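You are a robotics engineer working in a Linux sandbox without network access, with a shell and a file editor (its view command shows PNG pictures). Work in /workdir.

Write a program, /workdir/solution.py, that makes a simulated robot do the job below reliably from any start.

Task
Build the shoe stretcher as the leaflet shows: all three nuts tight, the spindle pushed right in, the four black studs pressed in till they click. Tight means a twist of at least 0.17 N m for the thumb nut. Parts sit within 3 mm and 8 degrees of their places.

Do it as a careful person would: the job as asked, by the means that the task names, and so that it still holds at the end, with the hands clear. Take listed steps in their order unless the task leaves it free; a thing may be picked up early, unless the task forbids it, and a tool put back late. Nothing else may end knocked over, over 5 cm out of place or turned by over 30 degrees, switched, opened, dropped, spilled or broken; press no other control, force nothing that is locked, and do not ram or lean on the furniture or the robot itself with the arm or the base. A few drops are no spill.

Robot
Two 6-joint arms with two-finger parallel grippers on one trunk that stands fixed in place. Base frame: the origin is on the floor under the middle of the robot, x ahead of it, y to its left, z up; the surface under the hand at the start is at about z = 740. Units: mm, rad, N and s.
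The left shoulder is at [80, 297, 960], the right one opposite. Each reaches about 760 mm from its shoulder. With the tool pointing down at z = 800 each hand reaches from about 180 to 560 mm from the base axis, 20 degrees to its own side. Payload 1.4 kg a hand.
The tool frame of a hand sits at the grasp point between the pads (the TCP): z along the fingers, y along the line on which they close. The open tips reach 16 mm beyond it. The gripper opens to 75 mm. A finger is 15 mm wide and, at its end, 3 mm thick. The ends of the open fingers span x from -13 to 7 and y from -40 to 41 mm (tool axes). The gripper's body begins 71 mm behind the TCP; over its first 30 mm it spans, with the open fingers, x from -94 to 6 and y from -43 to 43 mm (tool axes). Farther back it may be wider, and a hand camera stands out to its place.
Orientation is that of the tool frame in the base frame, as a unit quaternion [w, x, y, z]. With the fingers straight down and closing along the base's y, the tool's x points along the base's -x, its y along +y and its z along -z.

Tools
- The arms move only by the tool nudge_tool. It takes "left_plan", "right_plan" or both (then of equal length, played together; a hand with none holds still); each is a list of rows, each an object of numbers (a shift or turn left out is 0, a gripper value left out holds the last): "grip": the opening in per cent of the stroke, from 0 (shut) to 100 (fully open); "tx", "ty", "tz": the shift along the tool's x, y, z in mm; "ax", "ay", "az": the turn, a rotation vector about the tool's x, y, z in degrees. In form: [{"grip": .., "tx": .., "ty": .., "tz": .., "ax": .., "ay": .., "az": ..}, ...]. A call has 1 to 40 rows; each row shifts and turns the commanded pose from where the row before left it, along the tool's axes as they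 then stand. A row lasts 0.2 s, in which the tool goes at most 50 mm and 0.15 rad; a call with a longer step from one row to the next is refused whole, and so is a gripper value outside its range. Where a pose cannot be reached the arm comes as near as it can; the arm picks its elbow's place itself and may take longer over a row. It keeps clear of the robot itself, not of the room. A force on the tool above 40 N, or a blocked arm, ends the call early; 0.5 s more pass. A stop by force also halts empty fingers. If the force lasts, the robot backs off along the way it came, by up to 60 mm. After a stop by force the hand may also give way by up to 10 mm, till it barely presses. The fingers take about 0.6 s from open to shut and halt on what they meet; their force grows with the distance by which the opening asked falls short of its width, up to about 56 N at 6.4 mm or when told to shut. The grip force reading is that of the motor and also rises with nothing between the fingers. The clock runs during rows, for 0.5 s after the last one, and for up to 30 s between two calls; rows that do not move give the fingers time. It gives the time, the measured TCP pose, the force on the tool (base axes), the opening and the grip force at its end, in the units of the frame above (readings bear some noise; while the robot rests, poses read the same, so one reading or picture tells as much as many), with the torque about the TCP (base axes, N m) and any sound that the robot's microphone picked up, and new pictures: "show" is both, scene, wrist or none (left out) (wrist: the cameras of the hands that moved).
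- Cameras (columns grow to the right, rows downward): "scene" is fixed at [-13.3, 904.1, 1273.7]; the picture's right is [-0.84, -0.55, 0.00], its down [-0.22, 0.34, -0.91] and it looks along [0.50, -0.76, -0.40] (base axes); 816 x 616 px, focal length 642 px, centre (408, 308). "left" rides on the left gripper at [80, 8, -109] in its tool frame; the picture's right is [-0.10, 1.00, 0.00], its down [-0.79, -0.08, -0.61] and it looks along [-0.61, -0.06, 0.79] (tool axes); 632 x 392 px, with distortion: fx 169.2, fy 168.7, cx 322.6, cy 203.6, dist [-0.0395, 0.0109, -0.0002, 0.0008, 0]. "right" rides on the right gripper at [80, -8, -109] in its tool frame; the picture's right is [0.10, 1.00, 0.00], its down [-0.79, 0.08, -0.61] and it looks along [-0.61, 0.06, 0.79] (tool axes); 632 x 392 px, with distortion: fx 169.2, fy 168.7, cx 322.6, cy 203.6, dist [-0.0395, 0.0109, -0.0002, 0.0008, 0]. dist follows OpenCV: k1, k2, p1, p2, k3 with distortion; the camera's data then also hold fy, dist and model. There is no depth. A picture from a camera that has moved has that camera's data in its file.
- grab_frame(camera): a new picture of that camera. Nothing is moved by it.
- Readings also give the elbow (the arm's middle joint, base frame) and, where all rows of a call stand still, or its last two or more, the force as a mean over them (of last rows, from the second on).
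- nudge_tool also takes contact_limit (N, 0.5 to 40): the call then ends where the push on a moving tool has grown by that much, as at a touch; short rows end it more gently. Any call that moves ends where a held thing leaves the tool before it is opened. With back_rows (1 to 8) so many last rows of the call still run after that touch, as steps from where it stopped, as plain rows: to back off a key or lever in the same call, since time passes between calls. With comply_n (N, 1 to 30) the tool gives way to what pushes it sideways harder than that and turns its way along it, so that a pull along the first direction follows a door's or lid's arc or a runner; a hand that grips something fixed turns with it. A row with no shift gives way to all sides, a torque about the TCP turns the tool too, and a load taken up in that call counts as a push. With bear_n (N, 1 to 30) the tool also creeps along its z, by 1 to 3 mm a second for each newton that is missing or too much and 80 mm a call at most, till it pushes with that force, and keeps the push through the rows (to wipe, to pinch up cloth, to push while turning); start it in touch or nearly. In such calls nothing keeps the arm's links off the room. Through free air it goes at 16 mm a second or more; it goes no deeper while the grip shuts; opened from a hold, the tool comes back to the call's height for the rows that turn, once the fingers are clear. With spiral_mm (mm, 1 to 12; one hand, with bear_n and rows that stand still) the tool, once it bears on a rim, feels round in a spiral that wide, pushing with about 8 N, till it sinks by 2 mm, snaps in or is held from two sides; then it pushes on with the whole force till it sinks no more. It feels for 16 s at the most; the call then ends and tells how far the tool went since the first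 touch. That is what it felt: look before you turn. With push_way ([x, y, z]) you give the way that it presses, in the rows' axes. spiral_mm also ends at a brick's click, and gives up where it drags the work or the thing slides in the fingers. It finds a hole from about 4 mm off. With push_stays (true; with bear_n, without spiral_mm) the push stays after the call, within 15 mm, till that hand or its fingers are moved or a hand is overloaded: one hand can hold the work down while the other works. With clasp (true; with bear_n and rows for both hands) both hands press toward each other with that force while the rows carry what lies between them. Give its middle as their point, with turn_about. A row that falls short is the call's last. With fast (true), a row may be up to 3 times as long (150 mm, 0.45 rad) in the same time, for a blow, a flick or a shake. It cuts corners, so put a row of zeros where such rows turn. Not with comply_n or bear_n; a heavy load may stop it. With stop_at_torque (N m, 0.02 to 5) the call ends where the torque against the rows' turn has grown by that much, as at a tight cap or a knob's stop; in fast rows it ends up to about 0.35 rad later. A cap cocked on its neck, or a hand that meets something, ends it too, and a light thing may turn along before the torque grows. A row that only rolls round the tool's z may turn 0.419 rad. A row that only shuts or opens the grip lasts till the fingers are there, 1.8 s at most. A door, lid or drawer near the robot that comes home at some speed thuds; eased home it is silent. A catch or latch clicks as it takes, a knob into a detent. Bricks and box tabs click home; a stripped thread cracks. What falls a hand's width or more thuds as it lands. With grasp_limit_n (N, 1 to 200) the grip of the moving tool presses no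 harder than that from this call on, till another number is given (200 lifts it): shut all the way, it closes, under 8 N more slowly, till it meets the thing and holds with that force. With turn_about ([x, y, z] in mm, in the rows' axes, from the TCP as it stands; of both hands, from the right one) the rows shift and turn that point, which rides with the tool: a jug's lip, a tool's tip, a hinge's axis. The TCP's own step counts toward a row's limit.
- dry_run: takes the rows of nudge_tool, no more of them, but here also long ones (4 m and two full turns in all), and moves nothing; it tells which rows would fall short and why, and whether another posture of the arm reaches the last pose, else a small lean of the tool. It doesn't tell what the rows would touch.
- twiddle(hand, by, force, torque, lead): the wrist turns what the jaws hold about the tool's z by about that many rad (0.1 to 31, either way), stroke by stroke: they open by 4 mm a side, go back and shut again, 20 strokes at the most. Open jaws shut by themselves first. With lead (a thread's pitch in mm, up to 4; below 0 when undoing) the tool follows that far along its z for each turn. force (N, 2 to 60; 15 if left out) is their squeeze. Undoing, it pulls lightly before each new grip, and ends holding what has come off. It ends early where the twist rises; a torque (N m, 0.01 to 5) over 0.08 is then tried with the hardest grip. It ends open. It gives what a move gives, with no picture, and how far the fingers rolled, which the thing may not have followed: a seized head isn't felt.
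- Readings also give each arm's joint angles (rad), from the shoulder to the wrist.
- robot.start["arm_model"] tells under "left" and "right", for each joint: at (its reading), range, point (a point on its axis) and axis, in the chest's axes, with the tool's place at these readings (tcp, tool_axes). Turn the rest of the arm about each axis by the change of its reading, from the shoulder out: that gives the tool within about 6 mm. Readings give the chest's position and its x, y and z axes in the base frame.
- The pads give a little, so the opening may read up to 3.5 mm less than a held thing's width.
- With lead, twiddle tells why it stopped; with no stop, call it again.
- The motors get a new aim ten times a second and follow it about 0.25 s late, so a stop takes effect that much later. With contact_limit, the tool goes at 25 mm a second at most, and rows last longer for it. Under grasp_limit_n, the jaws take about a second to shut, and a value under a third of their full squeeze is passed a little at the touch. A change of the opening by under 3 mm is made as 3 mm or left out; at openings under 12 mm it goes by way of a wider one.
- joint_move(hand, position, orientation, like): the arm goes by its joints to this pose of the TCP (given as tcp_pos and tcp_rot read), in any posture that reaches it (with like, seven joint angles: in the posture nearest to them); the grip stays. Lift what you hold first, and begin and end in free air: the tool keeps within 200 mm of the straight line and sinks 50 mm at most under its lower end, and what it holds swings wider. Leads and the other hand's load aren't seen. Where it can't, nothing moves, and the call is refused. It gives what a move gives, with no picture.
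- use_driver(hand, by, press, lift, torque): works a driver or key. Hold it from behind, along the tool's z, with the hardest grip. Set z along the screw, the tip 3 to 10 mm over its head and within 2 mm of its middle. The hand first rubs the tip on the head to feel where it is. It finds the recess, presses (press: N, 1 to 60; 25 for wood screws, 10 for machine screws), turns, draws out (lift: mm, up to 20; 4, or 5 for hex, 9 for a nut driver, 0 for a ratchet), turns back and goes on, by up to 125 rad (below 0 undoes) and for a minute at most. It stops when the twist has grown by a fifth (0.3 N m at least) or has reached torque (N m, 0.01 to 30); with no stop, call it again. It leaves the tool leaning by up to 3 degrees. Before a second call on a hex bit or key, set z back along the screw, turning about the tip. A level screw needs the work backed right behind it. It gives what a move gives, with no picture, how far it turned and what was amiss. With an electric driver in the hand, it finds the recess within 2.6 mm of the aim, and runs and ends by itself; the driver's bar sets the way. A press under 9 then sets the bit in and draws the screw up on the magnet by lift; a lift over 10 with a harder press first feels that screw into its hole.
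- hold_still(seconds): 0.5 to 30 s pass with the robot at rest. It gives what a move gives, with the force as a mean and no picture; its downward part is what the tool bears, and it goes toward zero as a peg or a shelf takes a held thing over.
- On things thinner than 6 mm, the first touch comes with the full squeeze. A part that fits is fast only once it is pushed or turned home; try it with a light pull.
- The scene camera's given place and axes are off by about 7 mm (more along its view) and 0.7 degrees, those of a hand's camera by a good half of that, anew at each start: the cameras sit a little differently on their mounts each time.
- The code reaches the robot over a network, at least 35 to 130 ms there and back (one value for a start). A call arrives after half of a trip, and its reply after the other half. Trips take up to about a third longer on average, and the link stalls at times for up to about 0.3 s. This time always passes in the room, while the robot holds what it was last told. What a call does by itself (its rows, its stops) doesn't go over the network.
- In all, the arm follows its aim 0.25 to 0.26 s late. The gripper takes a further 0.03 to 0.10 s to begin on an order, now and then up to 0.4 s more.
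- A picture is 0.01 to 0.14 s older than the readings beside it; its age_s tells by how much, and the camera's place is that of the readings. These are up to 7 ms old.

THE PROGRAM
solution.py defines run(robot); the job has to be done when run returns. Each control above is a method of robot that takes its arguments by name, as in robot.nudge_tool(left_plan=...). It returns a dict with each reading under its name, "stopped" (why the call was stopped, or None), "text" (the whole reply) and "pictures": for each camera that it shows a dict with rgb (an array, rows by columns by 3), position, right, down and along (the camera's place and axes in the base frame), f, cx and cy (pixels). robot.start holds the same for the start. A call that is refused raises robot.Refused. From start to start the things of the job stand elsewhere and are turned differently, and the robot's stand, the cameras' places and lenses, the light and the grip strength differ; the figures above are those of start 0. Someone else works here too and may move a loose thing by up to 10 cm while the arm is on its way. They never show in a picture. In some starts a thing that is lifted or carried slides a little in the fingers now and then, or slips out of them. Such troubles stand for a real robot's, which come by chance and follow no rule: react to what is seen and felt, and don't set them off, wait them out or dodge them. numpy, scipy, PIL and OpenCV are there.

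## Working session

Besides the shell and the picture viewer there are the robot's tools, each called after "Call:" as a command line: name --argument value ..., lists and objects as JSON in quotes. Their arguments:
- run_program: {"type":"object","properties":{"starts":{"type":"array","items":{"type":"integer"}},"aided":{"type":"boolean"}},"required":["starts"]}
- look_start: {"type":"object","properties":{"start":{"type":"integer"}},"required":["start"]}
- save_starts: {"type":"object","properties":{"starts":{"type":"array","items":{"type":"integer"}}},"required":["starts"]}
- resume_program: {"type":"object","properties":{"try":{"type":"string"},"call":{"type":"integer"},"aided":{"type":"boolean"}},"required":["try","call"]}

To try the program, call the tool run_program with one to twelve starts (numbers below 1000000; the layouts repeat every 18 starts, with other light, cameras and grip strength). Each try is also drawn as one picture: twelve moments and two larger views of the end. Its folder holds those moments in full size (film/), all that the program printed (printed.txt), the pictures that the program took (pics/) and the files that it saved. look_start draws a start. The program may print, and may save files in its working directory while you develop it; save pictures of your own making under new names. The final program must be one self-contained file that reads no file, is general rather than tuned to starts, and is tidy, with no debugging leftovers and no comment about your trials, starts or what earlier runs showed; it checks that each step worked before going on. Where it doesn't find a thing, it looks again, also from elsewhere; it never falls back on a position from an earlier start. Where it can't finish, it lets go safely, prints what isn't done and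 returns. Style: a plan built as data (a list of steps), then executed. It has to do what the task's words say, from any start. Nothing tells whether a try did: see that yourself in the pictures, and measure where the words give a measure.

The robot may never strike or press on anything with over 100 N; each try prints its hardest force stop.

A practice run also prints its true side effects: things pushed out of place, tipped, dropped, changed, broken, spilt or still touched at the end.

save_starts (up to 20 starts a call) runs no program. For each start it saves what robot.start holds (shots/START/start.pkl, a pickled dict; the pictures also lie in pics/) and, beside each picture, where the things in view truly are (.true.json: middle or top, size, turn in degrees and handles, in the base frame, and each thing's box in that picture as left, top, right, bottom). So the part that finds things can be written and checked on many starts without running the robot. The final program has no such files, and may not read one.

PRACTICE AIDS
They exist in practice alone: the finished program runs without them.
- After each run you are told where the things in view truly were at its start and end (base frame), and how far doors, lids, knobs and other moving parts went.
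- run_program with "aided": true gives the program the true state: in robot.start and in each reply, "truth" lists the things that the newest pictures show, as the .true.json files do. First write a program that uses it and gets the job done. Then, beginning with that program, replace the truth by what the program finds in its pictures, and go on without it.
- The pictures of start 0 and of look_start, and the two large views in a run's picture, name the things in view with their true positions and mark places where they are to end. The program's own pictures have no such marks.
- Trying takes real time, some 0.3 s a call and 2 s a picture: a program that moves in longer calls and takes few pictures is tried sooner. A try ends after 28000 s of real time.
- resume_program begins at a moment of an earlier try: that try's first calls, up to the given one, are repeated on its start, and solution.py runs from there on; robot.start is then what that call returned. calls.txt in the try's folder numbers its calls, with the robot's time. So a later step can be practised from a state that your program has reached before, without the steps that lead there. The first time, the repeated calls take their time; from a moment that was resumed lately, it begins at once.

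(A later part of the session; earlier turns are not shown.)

```bash
cd /workdir; cat src/p8_job.py
```

```text
# ---------------------------------------------------------------- the bench

SURVEY = (((400, 120, 920), -15, 20), ((450, 380, 920), 10, 28), ((330, 300, 900), 0, 8))
FIXTURES, PARTS = ("leaflet", "board", "rack"), [kind for kind in LOOKS if kind not in ("board", "rack")]
GENTLE_GRIP, FULL_GRIP = 25, 200
WORK_ZONE, SPINDLE_LANE = np.array([(-118, -50), (152, 50)]), np.array([(-372, -24), (-110, 24)])


def outside(box_corners, points):
    """How far points lie outside a rectangle."""
    return np.maximum(box_corners[0] - points[..., :2], points[..., :2] - box_corners[1]).max(-1)


class Bench:
    """Finds the things on the table, takes them and puts them down."""

    def __init__(self, robot):
        self.world = World()
        self.hands = self.world.arms = [Hand(self.world, name, robot) for name in SIDES]
        self.table, self.site, self.seat, self.reserved = None, None, None, np.zeros(MAP_SIZE, bool)
        self.setbacks, self.dice = 0, np.random.default_rng(0)

    def whim(self, size):
        """After a setback, a random addition to the costs makes the next attempt a different one."""
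        return self.dice.random(size) * 0.6 * self.setbacks

    def terrain(self, but=None):
        return Terrain(self.world.bodies(but))

    def park(self, hand):
        if not hand.parked:
            hand.travel(tool_pose((230, 500 * hand.side, 950), 40 * hand.side), self.terrain(hand.load))
            hand.parked = True

    def move(self, hand, goal, opening=None):
        for other in self.hands:
            if other is not hand:
                self.park(other)
        hand.travel(goal, self.terrain(hand.load), opening)

    def survey_poses(self):
        return [(hand, tool_pose((x, y * hand.side, z), yaw * hand.side, tilt))
                for hand in self.hands for (x, y, z), yaw, tilt in SURVEY]

    def survey(self):
        """Looks over the table from both sides, and charts its edges and the leaflet."""
        shots = []
        for hand, T in self.survey_poses():
            self.move(hand, T, 75)
            shots.append((hand, hand.reading, hand.snapshot()))
            self.world.observe(hand, shots[-1][2], [kind for kind in LOOKS if kind not in ("link", "spindle", "stud")])
            shots[-1][2].blurred.clear()
        for hand, reading, view in shots:
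            view.pose = hand.pose_for(reading) @ hand.mount
        bare, white = (chart_colour([view for _, _, view in shots], colour) for colour in (BARE, WHITE))
        self.table, leaflet = table_room(bare), leaflet_pose(bare, white)
        if leaflet is not None and not self.world.named("leaflet"):
            Thing(self.world, "leaflet", leaflet @ shift(y=-8), scatter(0, 0))
        self.complete()

    def viewpoints(self, spot, count):
        """Hands and tool poses from which a spot is seen well, from different sides."""
        terrain, options, chosen = self.terrain(), [], []
        for hand, turn, tilt, far in itertools.product(self.hands, range(-90, 91, 30), (0, 15, 30, 45), (115, 170)):
            T = tool_pose((*spot[:2], TABLE + 15), hand.bearing(spot) + turn, tilt) @ shift(-30, 0, -far)
            if terrain.depth(2, T, np.vstack([finger_probes(75), BODY_PROBES])) < -20 and not hand.load:
                options.append((reach_cost(hand, T) + abs(turn) / 90 + abs(tilt - 15) / 40 + far / 200, hand, T))
        for cost, hand, T in sorted(options, key=lambda option: option[0]):
            if np.isfinite(cost) and len(chosen) < count and all(gap_between(T, S)[1] > 50 for _, S in chosen):
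                chosen.append((hand, T))
        return chosen

    def missing(self):
        """The kinds to look for: parts that are unaccounted for, or what they lie on."""
        world = self.world
        holders = [kind for kind in HOLDERS if not world.named(kind) and (world.loads[kind] or kind == "frame")]
        riding = [kind for holder in holders for kind, _ in world.loads[holder]]
        return holders + [kind for kind in PARTS[1:] if len(world.named(kind)) + riding.count(kind) < COUNTS[kind]]

    def lookouts(self):
        """Where to look from: around the places where things were lost, then all over the table."""
        for spot in self.world.lost:
            yield from ((*viewpoint, (spot, 220)) for viewpoint in self.viewpoints(spot, 3))
        for x, y in ((380, 0), (380, -260), (380, 260), (620, -250), (620, 0), (620, 250), (620, 470), (240, 130),
                     (240, -130), (350, 470), (400, -470)):
            yield from ((*viewpoint, None) for viewpoint in self.viewpoints(np.array([x, y, TABLE]), 1))
        yield from ((hand, T, None) for hand, T in self.survey_poses() if not hand.load)

    def homes(self):
        """The places made for parts, each as the kind, the holder and the poses that the part may have there."""
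        for holder in self.world.things:
            for kind, place in HOLDERS.get(holder.kind, ()):
                yield kind, holder, [holder.pose() @ place]

    def search_homes(self, hand, view):
        for kind, holder, poses in list(self.homes()):
            taken = any(t.kind == kind and norm(t.pose()[:3, 3] - poses[0][:3, 3]) < 10 for t in holder.riders())
            if kind in self.missing() and not taken and norm(poses[0][:3, 3] - view.pose[:3, 3]) < 330:
                thing = Thing(self.world, kind, poses[0], scatter(1, 1), holder)
                if not self.world.choose(hand, view, thing, poses, scatter(3, 1.5), World.FIND):
                    self.world.forget(thing)

    def search_from(self, hand, T, area):
        """Looks for what is missing: standing on the table, in a place made for it, or fallen."""
        self.move(hand, T, 75)
        world, view = self.world, hand.snapshot()
        world.observe(hand, view, self.look_alikes(*self.missing()), area=area)
        if world.lost:
            self.search_homes(hand, view)
        if world.lost and self.missing():
            known = list(world.things)
            world.observe(hand, view, self.missing(), True, area)
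            for thing in [t for t in world.things if t not in known and not t.holder and t.nearest > 260]:
                for hand, T in self.viewpoints(thing.middle(), 1):
                    self.move(hand, T, 75)
                    world.observe(hand, hand.snapshot(), [thing.kind], True, (thing.middle(), 60))
                if thing in world.things and thing.nearest > 260:
                    world.forget(thing)

    def complete(self):
        """Looks around until every part is accounted for."""
        lookouts = self.lookouts()
        while self.missing():
            hand, T, area = next(lookouts, (None, None, None))
            if not hand:
                raise Trouble(f"not found: {', '.join(self.missing())}")
            with contextlib.suppress(Trouble):
                self.search_from(hand, T, area)
        self.world.lost.clear()

    def look_alikes(self, *kinds):
        """These kinds, and the loose parts that may have been taken for them."""
        colours = {LOOKS[kind].colour for kind in kinds}
        return sorted({*kinds, *(t.kind for t in self.world.things
                                 if t.kind in PARTS and not t.holder and LOOKS[t.kind].colour in colours)})

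    def confirm(self, hand, thing):
        """Looks at a thing that is about to be taken; True if it is what and where it was thought to be."""
        world, before = self.world, thing.pose()
        seen = hand.look(*filter(None, [thing.holder]), thing)
        hemmed_in = (thing.holder and seen[0]) or (world.named("frame") and self.on_frame(thing))
        seen[-1] = seen[-1] or (hemmed_in and thing.score > 0.35)
        if thing.holder and seen[0] is False and not seen[-1]:
            world.lose(thing.holder)
        elif not thing.holder and thing.kind != "frame" and (not seen[-1] or thing.nearest > 240):
            world.observe(hand, hand.view, self.look_alikes(thing.kind), before[2, 2] < 0.9, (thing.middle(), 140))
        if thing in world.things and not seen[-1]:
            world.lose(thing)
        if thing in world.things and thing.kind == "nut" and abs(thing.pose()[2, 2]) > 0.9:
            self.tell_side(hand.view, thing)
        return thing in world.things and np.all(np.array(gap_between(before, thing.pose())) < (14, 8))

    @staticmethod
    def tell_side(view, nut):
        """A nut has much the same outline either way up, but only its upper side is plain."""
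        as_is, over = nut.pose(), nut.pose() @ spin(X, 180, nut.shape.middle)
        upright = max(as_is, over, key=lambda T: T[2, 2])
        plain = view.roughness(view.refine(nut.shape, upright, on_table(upright, 0, 2)), (5.5, 7, 8.5), 13.6) < 0.11
        if plain != (upright is as_is):
            nut.place(over, on_table(over, 2, 2))

    def grasp(self, hand, thing, grip):
        """From above the grip, goes down and closes."""
        hand.go([shift(z=9) @ thing.pose() @ grip.tool], 14)
        before, gone = thing.middle(), hand.look(thing) == [False] and thing.score < 0.3
        if gone:
            self.world.lose(thing)
        if gone or norm(thing.middle() - before) > 6:
            raise Trouble(f"the {thing.kind} has been moved")
        tool = thing.pose() @ grip.tool
        hand.ease(shift(z=-1.5) @ tool, 4)
        if hand.pose()[2, 3] > tool[2, 3] + 4:
            raise Trouble(f"the fingers did not get down beside the {thing.kind}")
        skewed = not np.allclose(grip.tool, grip.square)
        hand.grip(0, **{"grasp_limit_n": GENTLE_GRIP} if skewed else {})
        least, most = (-16, 20) if skewed else (-4, 1.6 if thing.kind == "link" else 4)
        if hand.opening < 3:
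            self.world.lose(thing)
        if not least < hand.opening + 1 - grip.width < most or hand.opening < 3:
            raise Trouble(f"the fingers did not close properly on the {thing.kind}")
        thing.place(thing.pose(), scatter(2, 1.5), hand)
        hand.load, hand.fits = thing, grip.fits

    def lift(self, hand, grip):
        """Lifts what was grasped and sees how it lies in the fingers, which square and centre it between them."""
        thing, square = hand.load, inverse(grip.square)
        if thing.kind == "bearing" and (hand.opening > 20.4) != (grip.width > 20.4):
            square, thing.local = square @ spin(Z, 90), thing.local @ spin(Z, 90)
        hand.rise(22, 8)
        if np.allclose(grip.tool, grip.square):
            local = nudge(move_of(thing.local @ inverse(square)) * (0, 1, 0, 1, 0, 1)) @ square
            lever = twist_map(inverse(local))
            thing.place(hand.pose() @ local, lever @ scatter((1.5, 0.7, 2), 0.7) @ lever.T, hand)
            hand.look(thing)
        else:
            hand.look()
            poses = [blend(hand.pose() @ square, thing.pose(), share) for share in (0, 0.3, 0.6, 1)]
            if not self.world.choose(hand, hand.view, thing, poses, scatter(3, 2)):
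                self.world.track(hand, hand.view, thing, (10, 20))

    def take(self, find, goals):
        """Picks up the thing that find names, in a grip that leads on to one of the goals. Gives the hand."""
        for _ in range(7):
            self.complete()
            thing = find()
            routes = Routes(self, thing, goals())
            if not (choice := routes.first()):
                self.rake(thing, *routes.hook())
                continue
            hand, grip, opening = choice
            self.move(hand, self.above(hand, thing.pose() @ grip.tool), opening)
            if self.confirm(hand, thing) and np.isfinite(reach_cost(hand, thing.pose() @ grip.tool)):
                self.grasp(hand, thing, grip)
                self.lift(hand, grip)
                return hand
        raise Trouble("a part was not where it had been seen")

    def rake(self, thing, hand, start, end):
        """Draws a thing nearer with the closed fingers; it then has to be found anew."""
        planned = thing.pose()
        self.move(hand, self.above(hand, start), 60)
        if self.confirm(hand, thing):
            hand.go([shift(z=12) @ thing.pose() @ inverse(planned) @ start], 14, 0)
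            hand.look(thing)
            hand.go([thing.pose() @ inverse(planned) @ T for T in (start, end)], 7, force=-Z)
            hand.rise(40)
            thing.place(shift(*(end - start)[:2, 3]) @ thing.pose(), scatter(10, 10))
            self.world.lose(thing)

    def seize(self, thing, goal):
        """Takes hold of a thing that is to be slid to a goal. Gives the hand."""
        if not (choice := Routes(self, thing, [[thing.pose(), goal]], slid=True).first()):
            raise Trouble(f"there is no way to slide the {thing.kind}")
        hand, grip, opening = choice
        self.move(hand, self.above(hand, thing.pose() @ grip.tool), opening)
        hand.look(*filter(None, [thing.holder]), thing)
        self.grasp(hand, thing, grip)
        return hand

    @staticmethod
    def above(hand, tool):
        """The pose from which to look at a grip."""
        return shift(z=HOVER if np.isfinite(reach_cost(hand, shift(z=HOVER) @ tool)) else 30) @ tool

    def bring(self, find, goals):
        """Takes a thing, by way of stops if need be, until a hand holds it so that it can go to one of the goals."""
        for _ in range(7):
            hand = next((hand for hand in self.hands if hand.load), None) or self.take(find, goals)
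            goal, stop = Routes(self, hand.load, goals()).next(hand)
            if goal:
                return hand, goal
            self.set_down(hand, stop)
            if not goals():
                return None, None
        raise Trouble("a part could not be brought round")

    def put_away(self):
        """Sets down whatever is held."""
        if any(hand.load for hand in self.hands):
            self.bring(None, list)

    def set_down(self, hand, T):
        thing = hand.load
        self.move(hand, shift(z=15) @ T @ inverse(thing.local))
        hand.look(thing)
        hand.go([shift(z=-3.5) @ T @ inverse(thing.local)], 4)
        T = shift(*(thing.middle() - carry(T, thing.shape.middle))[:2]) @ T
        self.let_go(hand, 14)
        thing.place(T, on_table(T, 2, 1.5) + scatter(3, 0.3) * (T[2, 2] < 0.99))
        if hand.look(thing) == [False]:
            self.world.lose(thing)

    def let_go(self, hand, spare):
        """Opens the fingers by so much and rises clear; the load stays where it is."""
        thing, hand.load = hand.load, None
        if thing:
            thing.place(thing.pose(), scatter(1, 1))
        hand.grip(hand.opening + spare, grasp_limit_n=FULL_GRIP)
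        hand.rise(max(mm for mm in (20, 35, 50) if mm == 20 or np.isfinite(reach_cost(hand, shift(z=mm) @ hand.pose()))))

    def recover(self):
        """After a setback, raises the hands. After every second one, a load is set down to be taken afresh."""
        for hand in self.hands:
            if hand.load:
                hand.rise(35, 5)
            elif not hand.parked:
                self.let_go(hand, 12)
        if self.setbacks % 2 == 0 and not any(hand.load and hand.load.kind == "stud" for hand in self.hands):
            self.put_away()

    def withdraw(self):
        """Lets go of everything and takes the hands clear."""
        for action in (self.recover, self.put_away, *(lambda hand=hand: self.park(hand) for hand in self.hands)):
            try:
                action()
            except Trouble as trouble:
                print(f"While withdrawing: {trouble}.")

    def choose_site(self):
        """Where the frame is to lie: in easy reach, with a free lane for the spindle and few parts in the way."""
        frame = self.world.named("frame")[0]
        sites = np.array([frame.pose()] + [flat(x, y, yaw) for x in range(280, 461, 10) for y in range(-130, 131, 10)
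                                           for yaw in range(-122, -57, 8)])
        yaws = np.arctan2(sites[:, 1, 0], sites[:, 0, 0]) / DEG
        cost = (norm(sites[:, :2, 3] - (350, 0)) / 90) ** 2 + ((yaws + 90) / 30) ** 2 + self.whim(len(sites))
        cost[0] -= 1.5
        spots = carry_each(sites, np.array([(-90, 13, 0), (27, 24, 0), (27, -24, 0), (112, 16, 0), (112, -16, 0),
                                            (-260, 0, 0), (-150, 0, 0)]))
        reach = np.array([norm((spots - arm_base(side))[..., :2]) for side in SIDES.values()])
        cost += 0.1 * np.maximum(reach - 465, 240 - reach).min(0).clip(0).sum(1) + 0.1 * (285 - spots[..., 0].min(1)).clip(0)
        corners = carry_each(sites, np.array(box(*WORK_ZONE.T.ravel(), 0, 0)))
        cost += 0.3 * (25 - lookup(self.table, corners).min(1)).clip(0)
        back, gaps = np.linalg.inv(sites), {}
        for thing in self.world.things:
            if thing is not frame and not thing.holder:
                points = carry(thing.pose(), thing.shape.laden(thing.load()).probes)
                points = carry_each(back, thin(points[points[:, 2] < TABLE + 60] * (1, 1, 0), 8))
                gap = gaps[thing] = outside(WORK_ZONE, points).min(1)
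                if thing.kind in FIXTURES:
                    gap = np.minimum(gap, outside(SPINDLE_LANE, points).min(1))
                    cost += 0.03 * (35 - gap).clip(0) + 2 * (8 - gap).clip(0)
                else:
                    cost += np.where(gap < 14, 2.5, 0.04 * (40 - gap).clip(0))
        return sites[cost.argmin()]

    def lay_frame(self):
        """Clears a site and lays the frame there."""
        self.put_away()
        self.complete()
        site = self.site = self.choose_site()
        self.reserved = outside(WORK_ZONE, carry(inverse(site), np.dstack([MAP_POINTS, np.zeros(MAP_SIZE)]))) < 10

        def in_the_way():
            return next((t for t in self.world.things if t.kind in PARTS[1:] and not t.holder and outside(
                WORK_ZONE, carry(inverse(site) @ t.pose(), t.shape.probes)).min() < 12), None)

        while in_the_way():
            thing = in_the_way()
            self.bring(lambda: self.nearest(thing.kind, thing.middle()), list)
        if not self.at_site((8, 6)):
            reserved, self.reserved = self.reserved, np.zeros(MAP_SIZE, bool)
            hand, _ = self.bring(self.frame, lambda: [[site]])
            self.set_down(hand, site)
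            self.reserved = reserved
            self.complete()
        if not self.at_site():
            raise Trouble("the frame is not at its site")

    def straighten(self, leeway=(25, 15)):
        """Slides the frame, with what it carries, back to its site if it has got too far from it."""
        if self.at_site(leeway):
            return
        self.put_away()
        frame = self.frame()
        hand = self.seize(frame, self.site)
        held, hand.load = frame.local, None
        frame.place(frame.pose(), on_table(frame.pose(), 3, 3))
        hand.go([shift(z=1) @ self.site @ inverse(held)], 6)
        T = hand.pose() @ held
        frame.place(flat(*T[:2, 3], yaw_of(T)), on_table(self.site, 3, 3))
        self.let_go(hand, 14)
        if hand.look(frame) == [False]:
            self.world.lose(frame)
            raise Trouble("the frame did not slide along with the hand")

    def at_site(self, leeway=(25, 15)):
        return np.all(np.array(gap_between(self.frame().pose(), self.site)) <= leeway)

    def overhangs(self):
        return not self.at_site() and not lookup(self.table, carry(self.frame().pose(), SHAPES["frame"].vertices)).all()

    def frame(self):
        return self.world.named("frame")[0]

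    def on_frame(self, thing):
        return thing.kind != "frame" and outside(WORK_ZONE, carry(inverse(self.frame().pose()), thing.middle())) < -15

    def nearest(self, kind, spot):
        """Of the parts of a kind that are not yet built in, the nearest to a spot."""
        loose = [t for t in self.world.named(kind) if t.holder not in self.world.named("frame")]
        return min(loose, key=lambda t: norm(t.middle() - spot))
```

```bash
cd /workdir; cat src/p9_build.py
```

```text
# ---------------------------------------------------------------- building

@dataclass
class Seat:
    """A part's place in the frame's axes, and heights above it: where the part first meets the work, where the
    fingers let go, and where it then rests. The seat moves with the toe blocks named as its guides. A pocket has
    a corner, given as a direction, into which the part is slid. A part that is hidden in its seat is tapped down;
    one that clicks is pressed until it does."""
    kind: str
    place: np.ndarray
    entry: float
    release: float = 0.0
    rest: float = 0.0
    pivot: tuple = (0, 0, 0)
    guides: tuple = ()
    corner: tuple = None
    tapped: bool = False
    clicks: bool = False
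    way_out: tuple = (0, 0, 1)


TOE_PLACES = {"left toe": shift(80, 22, 4), "right toe": shift(80, -22, 4)}
PECKS = [(r * np.cos(2.4 * k), r * np.sin(2.4 * k), 0.8 * r * np.sin(1.7 * k)) for k in range(25) for r in [0.35 * k ** 0.5]]
BORE_PECKS = (0, 0, 2.5, -2.5, 5, -5, 1.2, -1.2)
PRESSES = [(0, 0, -newtons) for newtons in (19, 25, 30)]
RUBS = [(x, y, -4) for x, y in ((2.5, 0), (-2.5, 0), (0, 2.5), (0, -2.5), (0, 0))]
FINGERTIP, NUT_GRIP, NUT_OPENING, NUT_PRESS = 16, 20.5, 32, -16 * Z
TIGHT, SLIPPING, SPINDLE_PUSH = 0.31, 0.23, 4


class Builder(Bench):
    """The operations that put the stretcher together."""

    def spot(self, seat):
        frame, place = self.frame(), seat.place.copy()
        guided = [t.local @ inverse(TOE_PLACES[t.kind]) @ place for t in frame.riders() if t.kind in seat.guides]
        place[:2, 3] = np.mean(guided or [place], axis=0)[:2, 3]
        return frame.pose() @ place

    def offset(self, thing, seat):
        """How far a thing's pivot is from where it is to end, in the frame's axes."""
        return carry(inverse(self.spot(seat)), carry(thing.pose(), seat.pivot)) - seat.pivot

    def homes(self):
        yield from super().homes()
        if self.seat and self.world.named("frame"):
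            seat = self.seat
            heights = np.arange(seat.rest, seat.entry + 2, max(3, seat.entry / 18))
            yield seat.kind, self.frame(), [self.spot(seat) @ shift(*np.multiply(seat.way_out, h)) for h in heights]

    def occupant(self, seat):
        self.seat = seat
        self.complete()
        return next((t for t in self.frame().riders() if t.kind == seat.kind and norm(self.offset(t, seat)[1:2]) < 5
                     and (t.kind == "spindle" or norm(self.offset(t, seat)[:2]) < 5)), None)

    def sight(self, hand, *things):
        """Sees how the frame and the hand's load now lie."""
        frame = self.frame()
        seen = hand.look(frame, *filter(None, [*things, hand.load]))
        if seen[0] is False and frame.score < 0.35:
            self.world.lose(frame)
            raise Trouble("the frame has been moved")

    def bring_to(self, seat, stations):
        """Gives the hand that holds a part for this seat, and the turn of the part that it is to keep."""
        twins = SHAPES[seat.kind].twins()
        hand, goal = self.bring(lambda: self.nearest(seat.kind, self.spot(seat)[:3, 3]),
                                lambda: [[self.spot(seat) @ T @ twin for T in stations] for twin in twins])
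        return hand, min(twins, key=lambda twin: gap_between(self.spot(seat) @ twin, goal[0])[1])

    def press(self, hand, seat, tool, forces):
        """Pushes at a tool pose with these forces, given in the frame's axes, or until a click; then eases off
        without pulling. Gives how far above the pose the tool has got."""
        for force in forces:
            hand.go([tool], 5, force=self.spot(seat)[:3, :3] @ force)
            if seat.clicks and self.world.clicked:
                break
        height = hand.pose()[2, 3] - tool[2, 3]
        hand.go([shift(z=min(height, 0)) @ tool], 10, force=-2 * Z)
        return height

    def insert(self, seat):
        """Lowers a part onto its seat. Where it lands on a rim, it is raised and tried again."""
        hand, twin = self.bring_to(seat, [shift(z=seat.release), shift(z=seat.entry)])
        thing, drift, height = hand.load, np.zeros(3), seat.entry
        lowest = seat.release - (1 if seat.release > seat.rest else 5)

        def tool(height, aside=shift()):
            return self.spot(seat) @ shift(*height * Z - drift) @ aside @ twin @ inverse(thing.local)

        def go(pace, *tools, force=(0, 0, 0)):
            if not hand.go(tools, pace, force=self.spot(seat)[:3, :3] @ force):
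                raise Trouble(f"the hand cannot follow with the {seat.kind}")
            return self.offset(thing, seat)

        def look():
            self.frame().unsettle(self.frame().play(1, 1.5))
            self.sight(hand)
            return self.offset(thing, seat)[2]

        self.move(hand, tool(height + 16))
        self.sight(hand)
        go(4, tool(height + 6))
        self.sight(hand)
        drift += 0.75 * (self.offset(thing, seat) - (height + 6) * Z)
        for attempt, (x, y, yaw) in enumerate(PECKS):
            aim, aside = height - 7, shift(x, y) @ spin(Z, yaw, seat.pivot)
            if attempt % 6 == 5:
                go(5, tool(height + 8))
                hand.reset_aim()
                self.sight(hand)
            if seat.corner and height > seat.entry - 3:
                way = unit(seat.corner) * (1, (-1) ** attempt, 1)
                lean, square = spin(np.cross(Z, way), 7), spin(Z, yaw)
                back = shift(*-4.5 * way) @ lean @ square
                go(4, tool(height + 8), tool(height + 6, back), tool(height - 3, back))
                go(3, tool(height - 2, lean @ square), tool(height - 4, square), force=2.2 * way - Z)
                go(4, tool(aim))
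                height = look()
            else:
                *landed, height = go(5, *[tool(height + 8), tool(height + 5, aside)][:2 * attempt], tool(aim, aside))
                drift[:2] += 0.3 * (np.array(landed) - (x, y)) * (height > aim + 4.5)
            if seat.clicks:
                if height < seat.entry - 1.8:
                    self.press(hand, seat, tool(1, aside), PRESSES[:2])
                    if self.world.clicked or (look() < 2.5 and norm(self.offset(thing, seat)[:2]) < 2):
                        return hand, twin
                height = seat.entry
                continue
            while height < max(aim + 4.5, seat.release + 2.5) and aim > lowest:
                aim = max(min(height - 16, aim - 4), lowest)
                height = go(5, tool(aim))[2]
            if height < seat.release + 2.5:
                return hand, twin
        raise Trouble(f"the {seat.kind} did not go in")

    def leave(self, hand, seat, twin):
        """Lets go of a part in its seat; True if it is seen to be right down."""
        thing, frame = hand.load, self.frame()
        self.let_go(hand, 8)
        thing.place(self.spot(seat) @ shift(z=seat.rest) @ twin, scatter(0.7, 0.7), frame)
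        frame.unsettle(frame.play(1, 1))
        if seat.tapped:
            return seat.clicks and self.world.clicked
        self.sight(hand)
        poses = [self.spot(seat) @ shift(z=height) @ twin for height in np.arange(seat.rest, seat.entry + 2, 3)]
        if not self.world.choose(hand, hand.view, thing, poses, scatter(1, 0.6)):
            self.world.lose(thing)
            raise Trouble(f"the {seat.kind} is not on its seat")
        return self.offset(thing, seat)[2] < seat.rest + 2

    def tap(self, seat):
        """Presses on a part in its seat with the closed fingertips; True if it is then right down."""
        thing = self.occupant(seat)
        top, terrain = thing.shape.vertices[:, 2].max() + FINGERTIP, self.terrain(thing)

        def tool(yaw, height):
            return tool_pose(carry(self.spot(seat), Z * (top + height)), yaw)

        def cost(hand, yaw):
            reach = reach_cost(hand, np.array([tool(yaw, -15), tool(yaw, 30)])).max()
            turn = gap_between(hand.pose(), tool(yaw, 0))[1] / 90
            return reach + turn + min(terrain.cost(0, tool(yaw, 1), 0), 5) + hand.parked + self.whim(1)[0]

        hand, yaw = min(itertools.product(self.hands, range(0, 360, 15)), key=lambda option: cost(*option))
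        self.move(hand, tool(yaw, self.offset(thing, seat)[2] + 14), 0)
        self.sight(hand)
        hand.ease(tool(yaw, seat.rest - 9), 4)
        height = carry(inverse(self.spot(seat)), hand.pose()[:3, 3])[2] - top
        if height > -5.5:
            height += self.press(hand, seat, tool(yaw, height), PRESSES if seat.clicks else RUBS)
        hand.go([tool(yaw, height + 3), tool(yaw, height + 30)], 10)
        self.frame().unsettle(self.frame().play(1, 2))
        if height < -5.5:
            self.world.lose(thing)
            raise Trouble(f"the {seat.kind} is not on its seat")
        down = height < seat.rest + (4 if seat.corner else 2.3)
        thing.local = shift(z=(not down) * (height - self.offset(thing, seat)[2])) @ thing.local
        return self.world.clicked if seat.clicks else down

    def fit(self, seat):
        """Puts a part on its seat. One that is there but cannot be pressed down is taken off and put on anew."""
        self.world.clicked &= self.setbacks > 0
        thing = self.occupant(seat)
        if not self.frame().riders() and not self.at_site():
            self.lay_frame()
        elif self.overhangs() or not (self.setbacks % 2 or seat.clicks):
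            self.straighten()
        if thing and (seat.clicks and self.world.clicked or self.tap(seat)):
            return
        if thing:
            thing.place(thing.pose(), scatter(1, 1))
        hand, twin = self.insert(seat)
        if not self.leave(hand, seat, twin) and not self.tap(seat):
            raise Trouble(f"the {seat.kind} did not go right down")

    def stroke_for(self, seat):
        """The hand that can turn a nut farthest at one go, and the tool's yaws along that stroke."""
        centre, options = carry(self.spot(seat), Z * NUT_GRIP), []
        for hand, span in itertools.product(self.hands, (200, 160, 120, 80)):
            for middle in (0, 60, -60):
                yaws = hand.bearing(centre) + middle + np.linspace(span / 2, -span / 2, span // 20 + 1)
                cost = reach_cost(hand, np.array([tool_pose(centre + Z * z, yaw) for yaw in yaws for z in (-15, 30)]))
                gap = platform_gap(np.array([hand.reading_for(tool_pose(centre, yaw), NUT_PRESS) for yaw in yaws])).min()
                cost = cost.mean() - span / 40 + 0.5 * hand.parked + max(15 - gap, 0) / 4 + 2 * self.whim(1)[0]
                options.append((cost, len(options), hand, yaws))
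        cost, _, hand, yaws = min(options)
        if np.isinf(cost):
            raise Trouble("a nut is out of reach")
        return hand, yaws

    def tighten(self, seat):
        """Spins a nut down stroke by stroke, and tightens it while pressing the frame onto the table."""
        self.fit(seat)
        nut, (hand, yaws) = self.occupant(seat), self.stroke_for(seat)

        def tool(yaw, lower=0.0):
            return tool_pose(carry(self.spot(seat), Z * (height + NUT_GRIP - lower)), yaw)

        height = self.offset(nut, seat)[2]
        self.move(hand, tool(yaws[0], -25), NUT_OPENING)
        for _ in range(round(7 * 360 / np.ptp(yaws))):
            hand.reset_aim()
            self.frame().unsettle(self.frame().play(1.5, 1.5))
            nut.unsettle(scatter(0.1, (0.1, 0.1, 0.3)))
            self.sight(hand, nut)
            if self.overhangs():
                raise Trouble("the frame has turned over the table's edge")
            height = max(self.offset(nut, seat)[2], 0)
            hand.go([tool(yaws[0])], 6)
            free_strokes = int((height - 0.7) * 360 / np.ptp(yaws))
            for _ in range(np.clip(free_strokes, 1, 4)):
                if free_strokes > 0:
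                    hand.drive([hand.aim] + [hand.reading_for(tool(yaw, 1.5)) for yaw in yaws[1:]], 60, 0, fast=True)
                elif self.bear_and_turn(hand, tool, yaws):
                    return self.let_go(hand, 10)
                if abs(hand.opening + 1 - PINCHES["nut"][0].width) > 4:
                    raise Trouble("the fingers are not round the nut")
                if free_strokes < 1:
                    hand.grip(NUT_OPENING)
                sunk = min(np.ptp(yaws) / 360, height)
                nut.local, height = shift(z=-sunk) @ nut.local, height - sunk
                hand.drive([hand.aim] + [hand.reading_for(tool(yaw, -1)) for yaw in yaws[-2::-1]], 60, NUT_OPENING, fast=True)
        raise Trouble("a nut did not get tight")

    @staticmethod
    def bear_and_turn(hand, tool, yaws):
        """One stroke under pressure, in small steps once it meets resistance; True if the nut is tight."""
        def turn(pace, *yaws, **options):
            if not hand.go([tool(yaw, 1) for yaw in yaws], pace, force=NUT_PRESS, **options) and not hand.stopped:
                raise Trouble("the hand cannot follow the nut round")

        hand.drive([hand.aim, hand.reading_for(tool(yaws[0], 1), NUT_PRESS)], 8, 0)
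        turn(30, *yaws[1:], stop_at_torque=0.1)
        yaw, twists = (yaw_of(hand.pose() @ DOWN) - yaws.mean() + 180) % 360 - 180 + yaws.mean(), [0, 0, hand.torque[2]]
        if yaw > yaws[-1] + 5:
            turn(8, yaw)
        while not (tight := twists[-1] >= TIGHT or min(twists[-3:]) >= SLIPPING) and yaw > yaws[-1] + 5:
            yaw = max(yaw - (16 if twists[-1] < 0.12 else 8), yaws[-1])
            turn(20, yaw)
            twists.append(hand.torque[2])
        hand.drive([hand.reading_for(tool(yaw + 2.5, 1), NUT_PRESS), hand.reading_for(tool(yaw + 2.5))], 8)
        return tight

    def watcher(self, hand):
        """Takes the free hand to where it sees the frame's toe end, and gives it."""
        for other, T in self.viewpoints(carry(self.frame().pose(), (150, 0, 0)), 1):
            other.travel(T, self.terrain(), 75)
            return other
        return hand

    def watch(self, watcher):
        """Follows the frame, which the work may have pushed about."""
        frame = self.frame()
        frame.unsettle(frame.play(1, 4))
        if watcher.look(frame) == [False]:
            self.world.track(watcher, watcher.view, frame, (20, 40))

    def feed(self, hand, watcher, seat, twin, depths):
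        """Pushes the spindle along its bore to these distances from home. Where it catches and pushes the frame
        away, its tip is swept up and down a little aside. True if it got to all of them."""
        spindle, side = hand.load, 0

        def push(*stations):
            hand.go([self.spot(seat) @ shift(depth, side, up) @ twin @ inverse(spindle.local) for depth, up in stations], 8)
            self.watch(watcher)
            return self.offset(spindle, seat)[0]

        for depth in depths:
            for attempt, side in enumerate(np.add(side, BORE_PECKS)):
                sweep = [(depth - 20, 0), (depth - 5, -2), (depth - 4, 7), (depth - 2, -7), (depth - 1, 4)]
                if push(*sweep * (attempt > 0), (depth, 0)) > depth - 6.5:
                    break
            else:
                push((depth - 25, 0))
                return False
        return True

    def push_spindle(self, seat):
        """Feeds the spindle through the heel by its rod, then pushes it home by its handle."""
        if not self.occupant(seat):
            if not self.setbacks % 2:
                self.straighten((20, 7))
            hand, twin = self.bring_to(seat, [shift(-196), shift(-89)])
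            spindle = hand.load
            self.move(hand, self.spot(seat) @ shift(-196, 0, 20) @ twin @ inverse(spindle.local))
            watcher = self.watcher(hand)
            self.watch(watcher)
            hand.go([self.spot(seat) @ shift(-196, 0, up) @ twin @ inverse(spindle.local) for up in (12, 0)], 5)
            self.sight(hand)
            if not self.feed(hand, watcher, seat, twin, (-172, -89)) and self.offset(spindle, seat)[0] < -176:
                raise Trouble("the spindle did not go into the heel block")
            self.let_go(hand, 20)
            spindle.place(spindle.pose(), scatter(1, 1), self.frame())
        spindle = self.occupant(seat)
        spindle.local = spindle.shape.alike(spindle.local, np.eye(4))
        hand = self.seize(spindle, self.spot(seat))
        hand.look(self.frame(), spindle)
        watcher = self.watcher(hand)
        self.watch(watcher)
        if self.feed(hand, watcher, seat, np.eye(4), [depth for depth in (-46, -4) if depth > self.offset(spindle, seat)[0]]):
            home, way = self.spot(seat) @ inverse(spindle.local), self.spot(seat)[:3, 0]
            hand.go([shift(z=up) @ home for up in (0, 4, -4, 2, 0)], 3, force=SPINDLE_PUSH * way)
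            hand.go([hand.pose()], 6, force=way)
            self.watch(watcher)
        self.let_go(hand, 14)
        spindle.place(self.spot(seat) @ shift(min(self.offset(spindle, seat)[0], 0)), scatter(0.5, (2, 0.5, 0.5)), self.frame())
        self.frame().unsettle(self.frame().play(2, 5))
        self.sight(hand, spindle)
        if self.offset(spindle, seat)[0] < -1.5:
            raise Trouble("the spindle is not right in")


# ---------------------------------------------------------------- the plan

def toe_seat(kind, side):
    return Seat(kind, TOE_PLACES[kind], 47, pivot=(TOE_HOLE[0], side * TOE_HOLE[1], 0))


def nut_seat(x, y, z):
    return Seat("nut", shift(x, y, z), 12, 6, 6)


def stud_seat(toe, side, x, y, z):
    return Seat("stud", TOE_PLACES[toe] @ shift(x, side * y, z - 6), 6, 1.5, guides=(toe,), tapped=True, clicks=True)


TOES = {"right toe": -1, "left toe": 1}
PLAN = [
    ("look over the table", Builder.survey),
    ("lay the frame", Builder.lay_frame),
    *((f"fit the {toe} block", Builder.fit, toe_seat(toe, side)) for toe, side in TOES.items()),
    ("fit the wedge", Builder.fit, Seat("wedge", shift(71, 0, 4), 36, 10, guides=tuple(TOES), corner=(-1, 1, 0), tapped=True)),
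    ("fit the bearing", Builder.fit, Seat("bearing", shift(27.3, 0, 4), 31, 13, guides=tuple(TOES), corner=(1, 2, 0), tapped=True)),
    ("fit the heel block", Builder.fit, Seat("heel", shift(-92.1, 0, 4), 46, pivot=(2.1, 13.5, 0))),
    ("fit the link plate", Builder.fit, Seat("link", shift(27, 0, 35), 16, 10, tapped=True)),
    ("tighten the right nut", Builder.tighten, nut_seat(27, -24, 39)),
    ("tighten the left nut", Builder.tighten, nut_seat(27, 24, 39)),
    ("tighten the heel nut", Builder.tighten, nut_seat(-90, 13.5, 38)),
    ("push the spindle in", Builder.push_spindle, Seat("spindle", shift(-47, 0, 18.3), 170, way_out=(-1, 0, 0))),
    *((f"press the {row} stud into the {toe} block", Builder.fit, stud_seat(toe, side, *socket))
      for row, socket in zip(("rear", "front"), TOE_SOCKETS) for toe, side in TOES.items()),
]
ATTEMPTS = 8


def carry_out(builder, name, operation, *details):
    """Does one step, beginning it again after each setback. True when it is done."""
    for builder.setbacks in range(ATTEMPTS):
        try:
            if builder.setbacks:
                builder.recover()
            operation(builder, *details)
            print(f"Done: {name}.")
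            return True
        except (Trouble, ArithmeticError, LookupError, ValueError) as trouble:
            print(f"Setback ({name}): {trouble}.")
    return False


def run(robot):
    builder = Builder(robot)
    for number, step in enumerate(PLAN):
        if not carry_out(builder, *step):
            print("Not done:", "; ".join(name for name, *_ in PLAN[number:]))
            break
    builder.withdraw()
```

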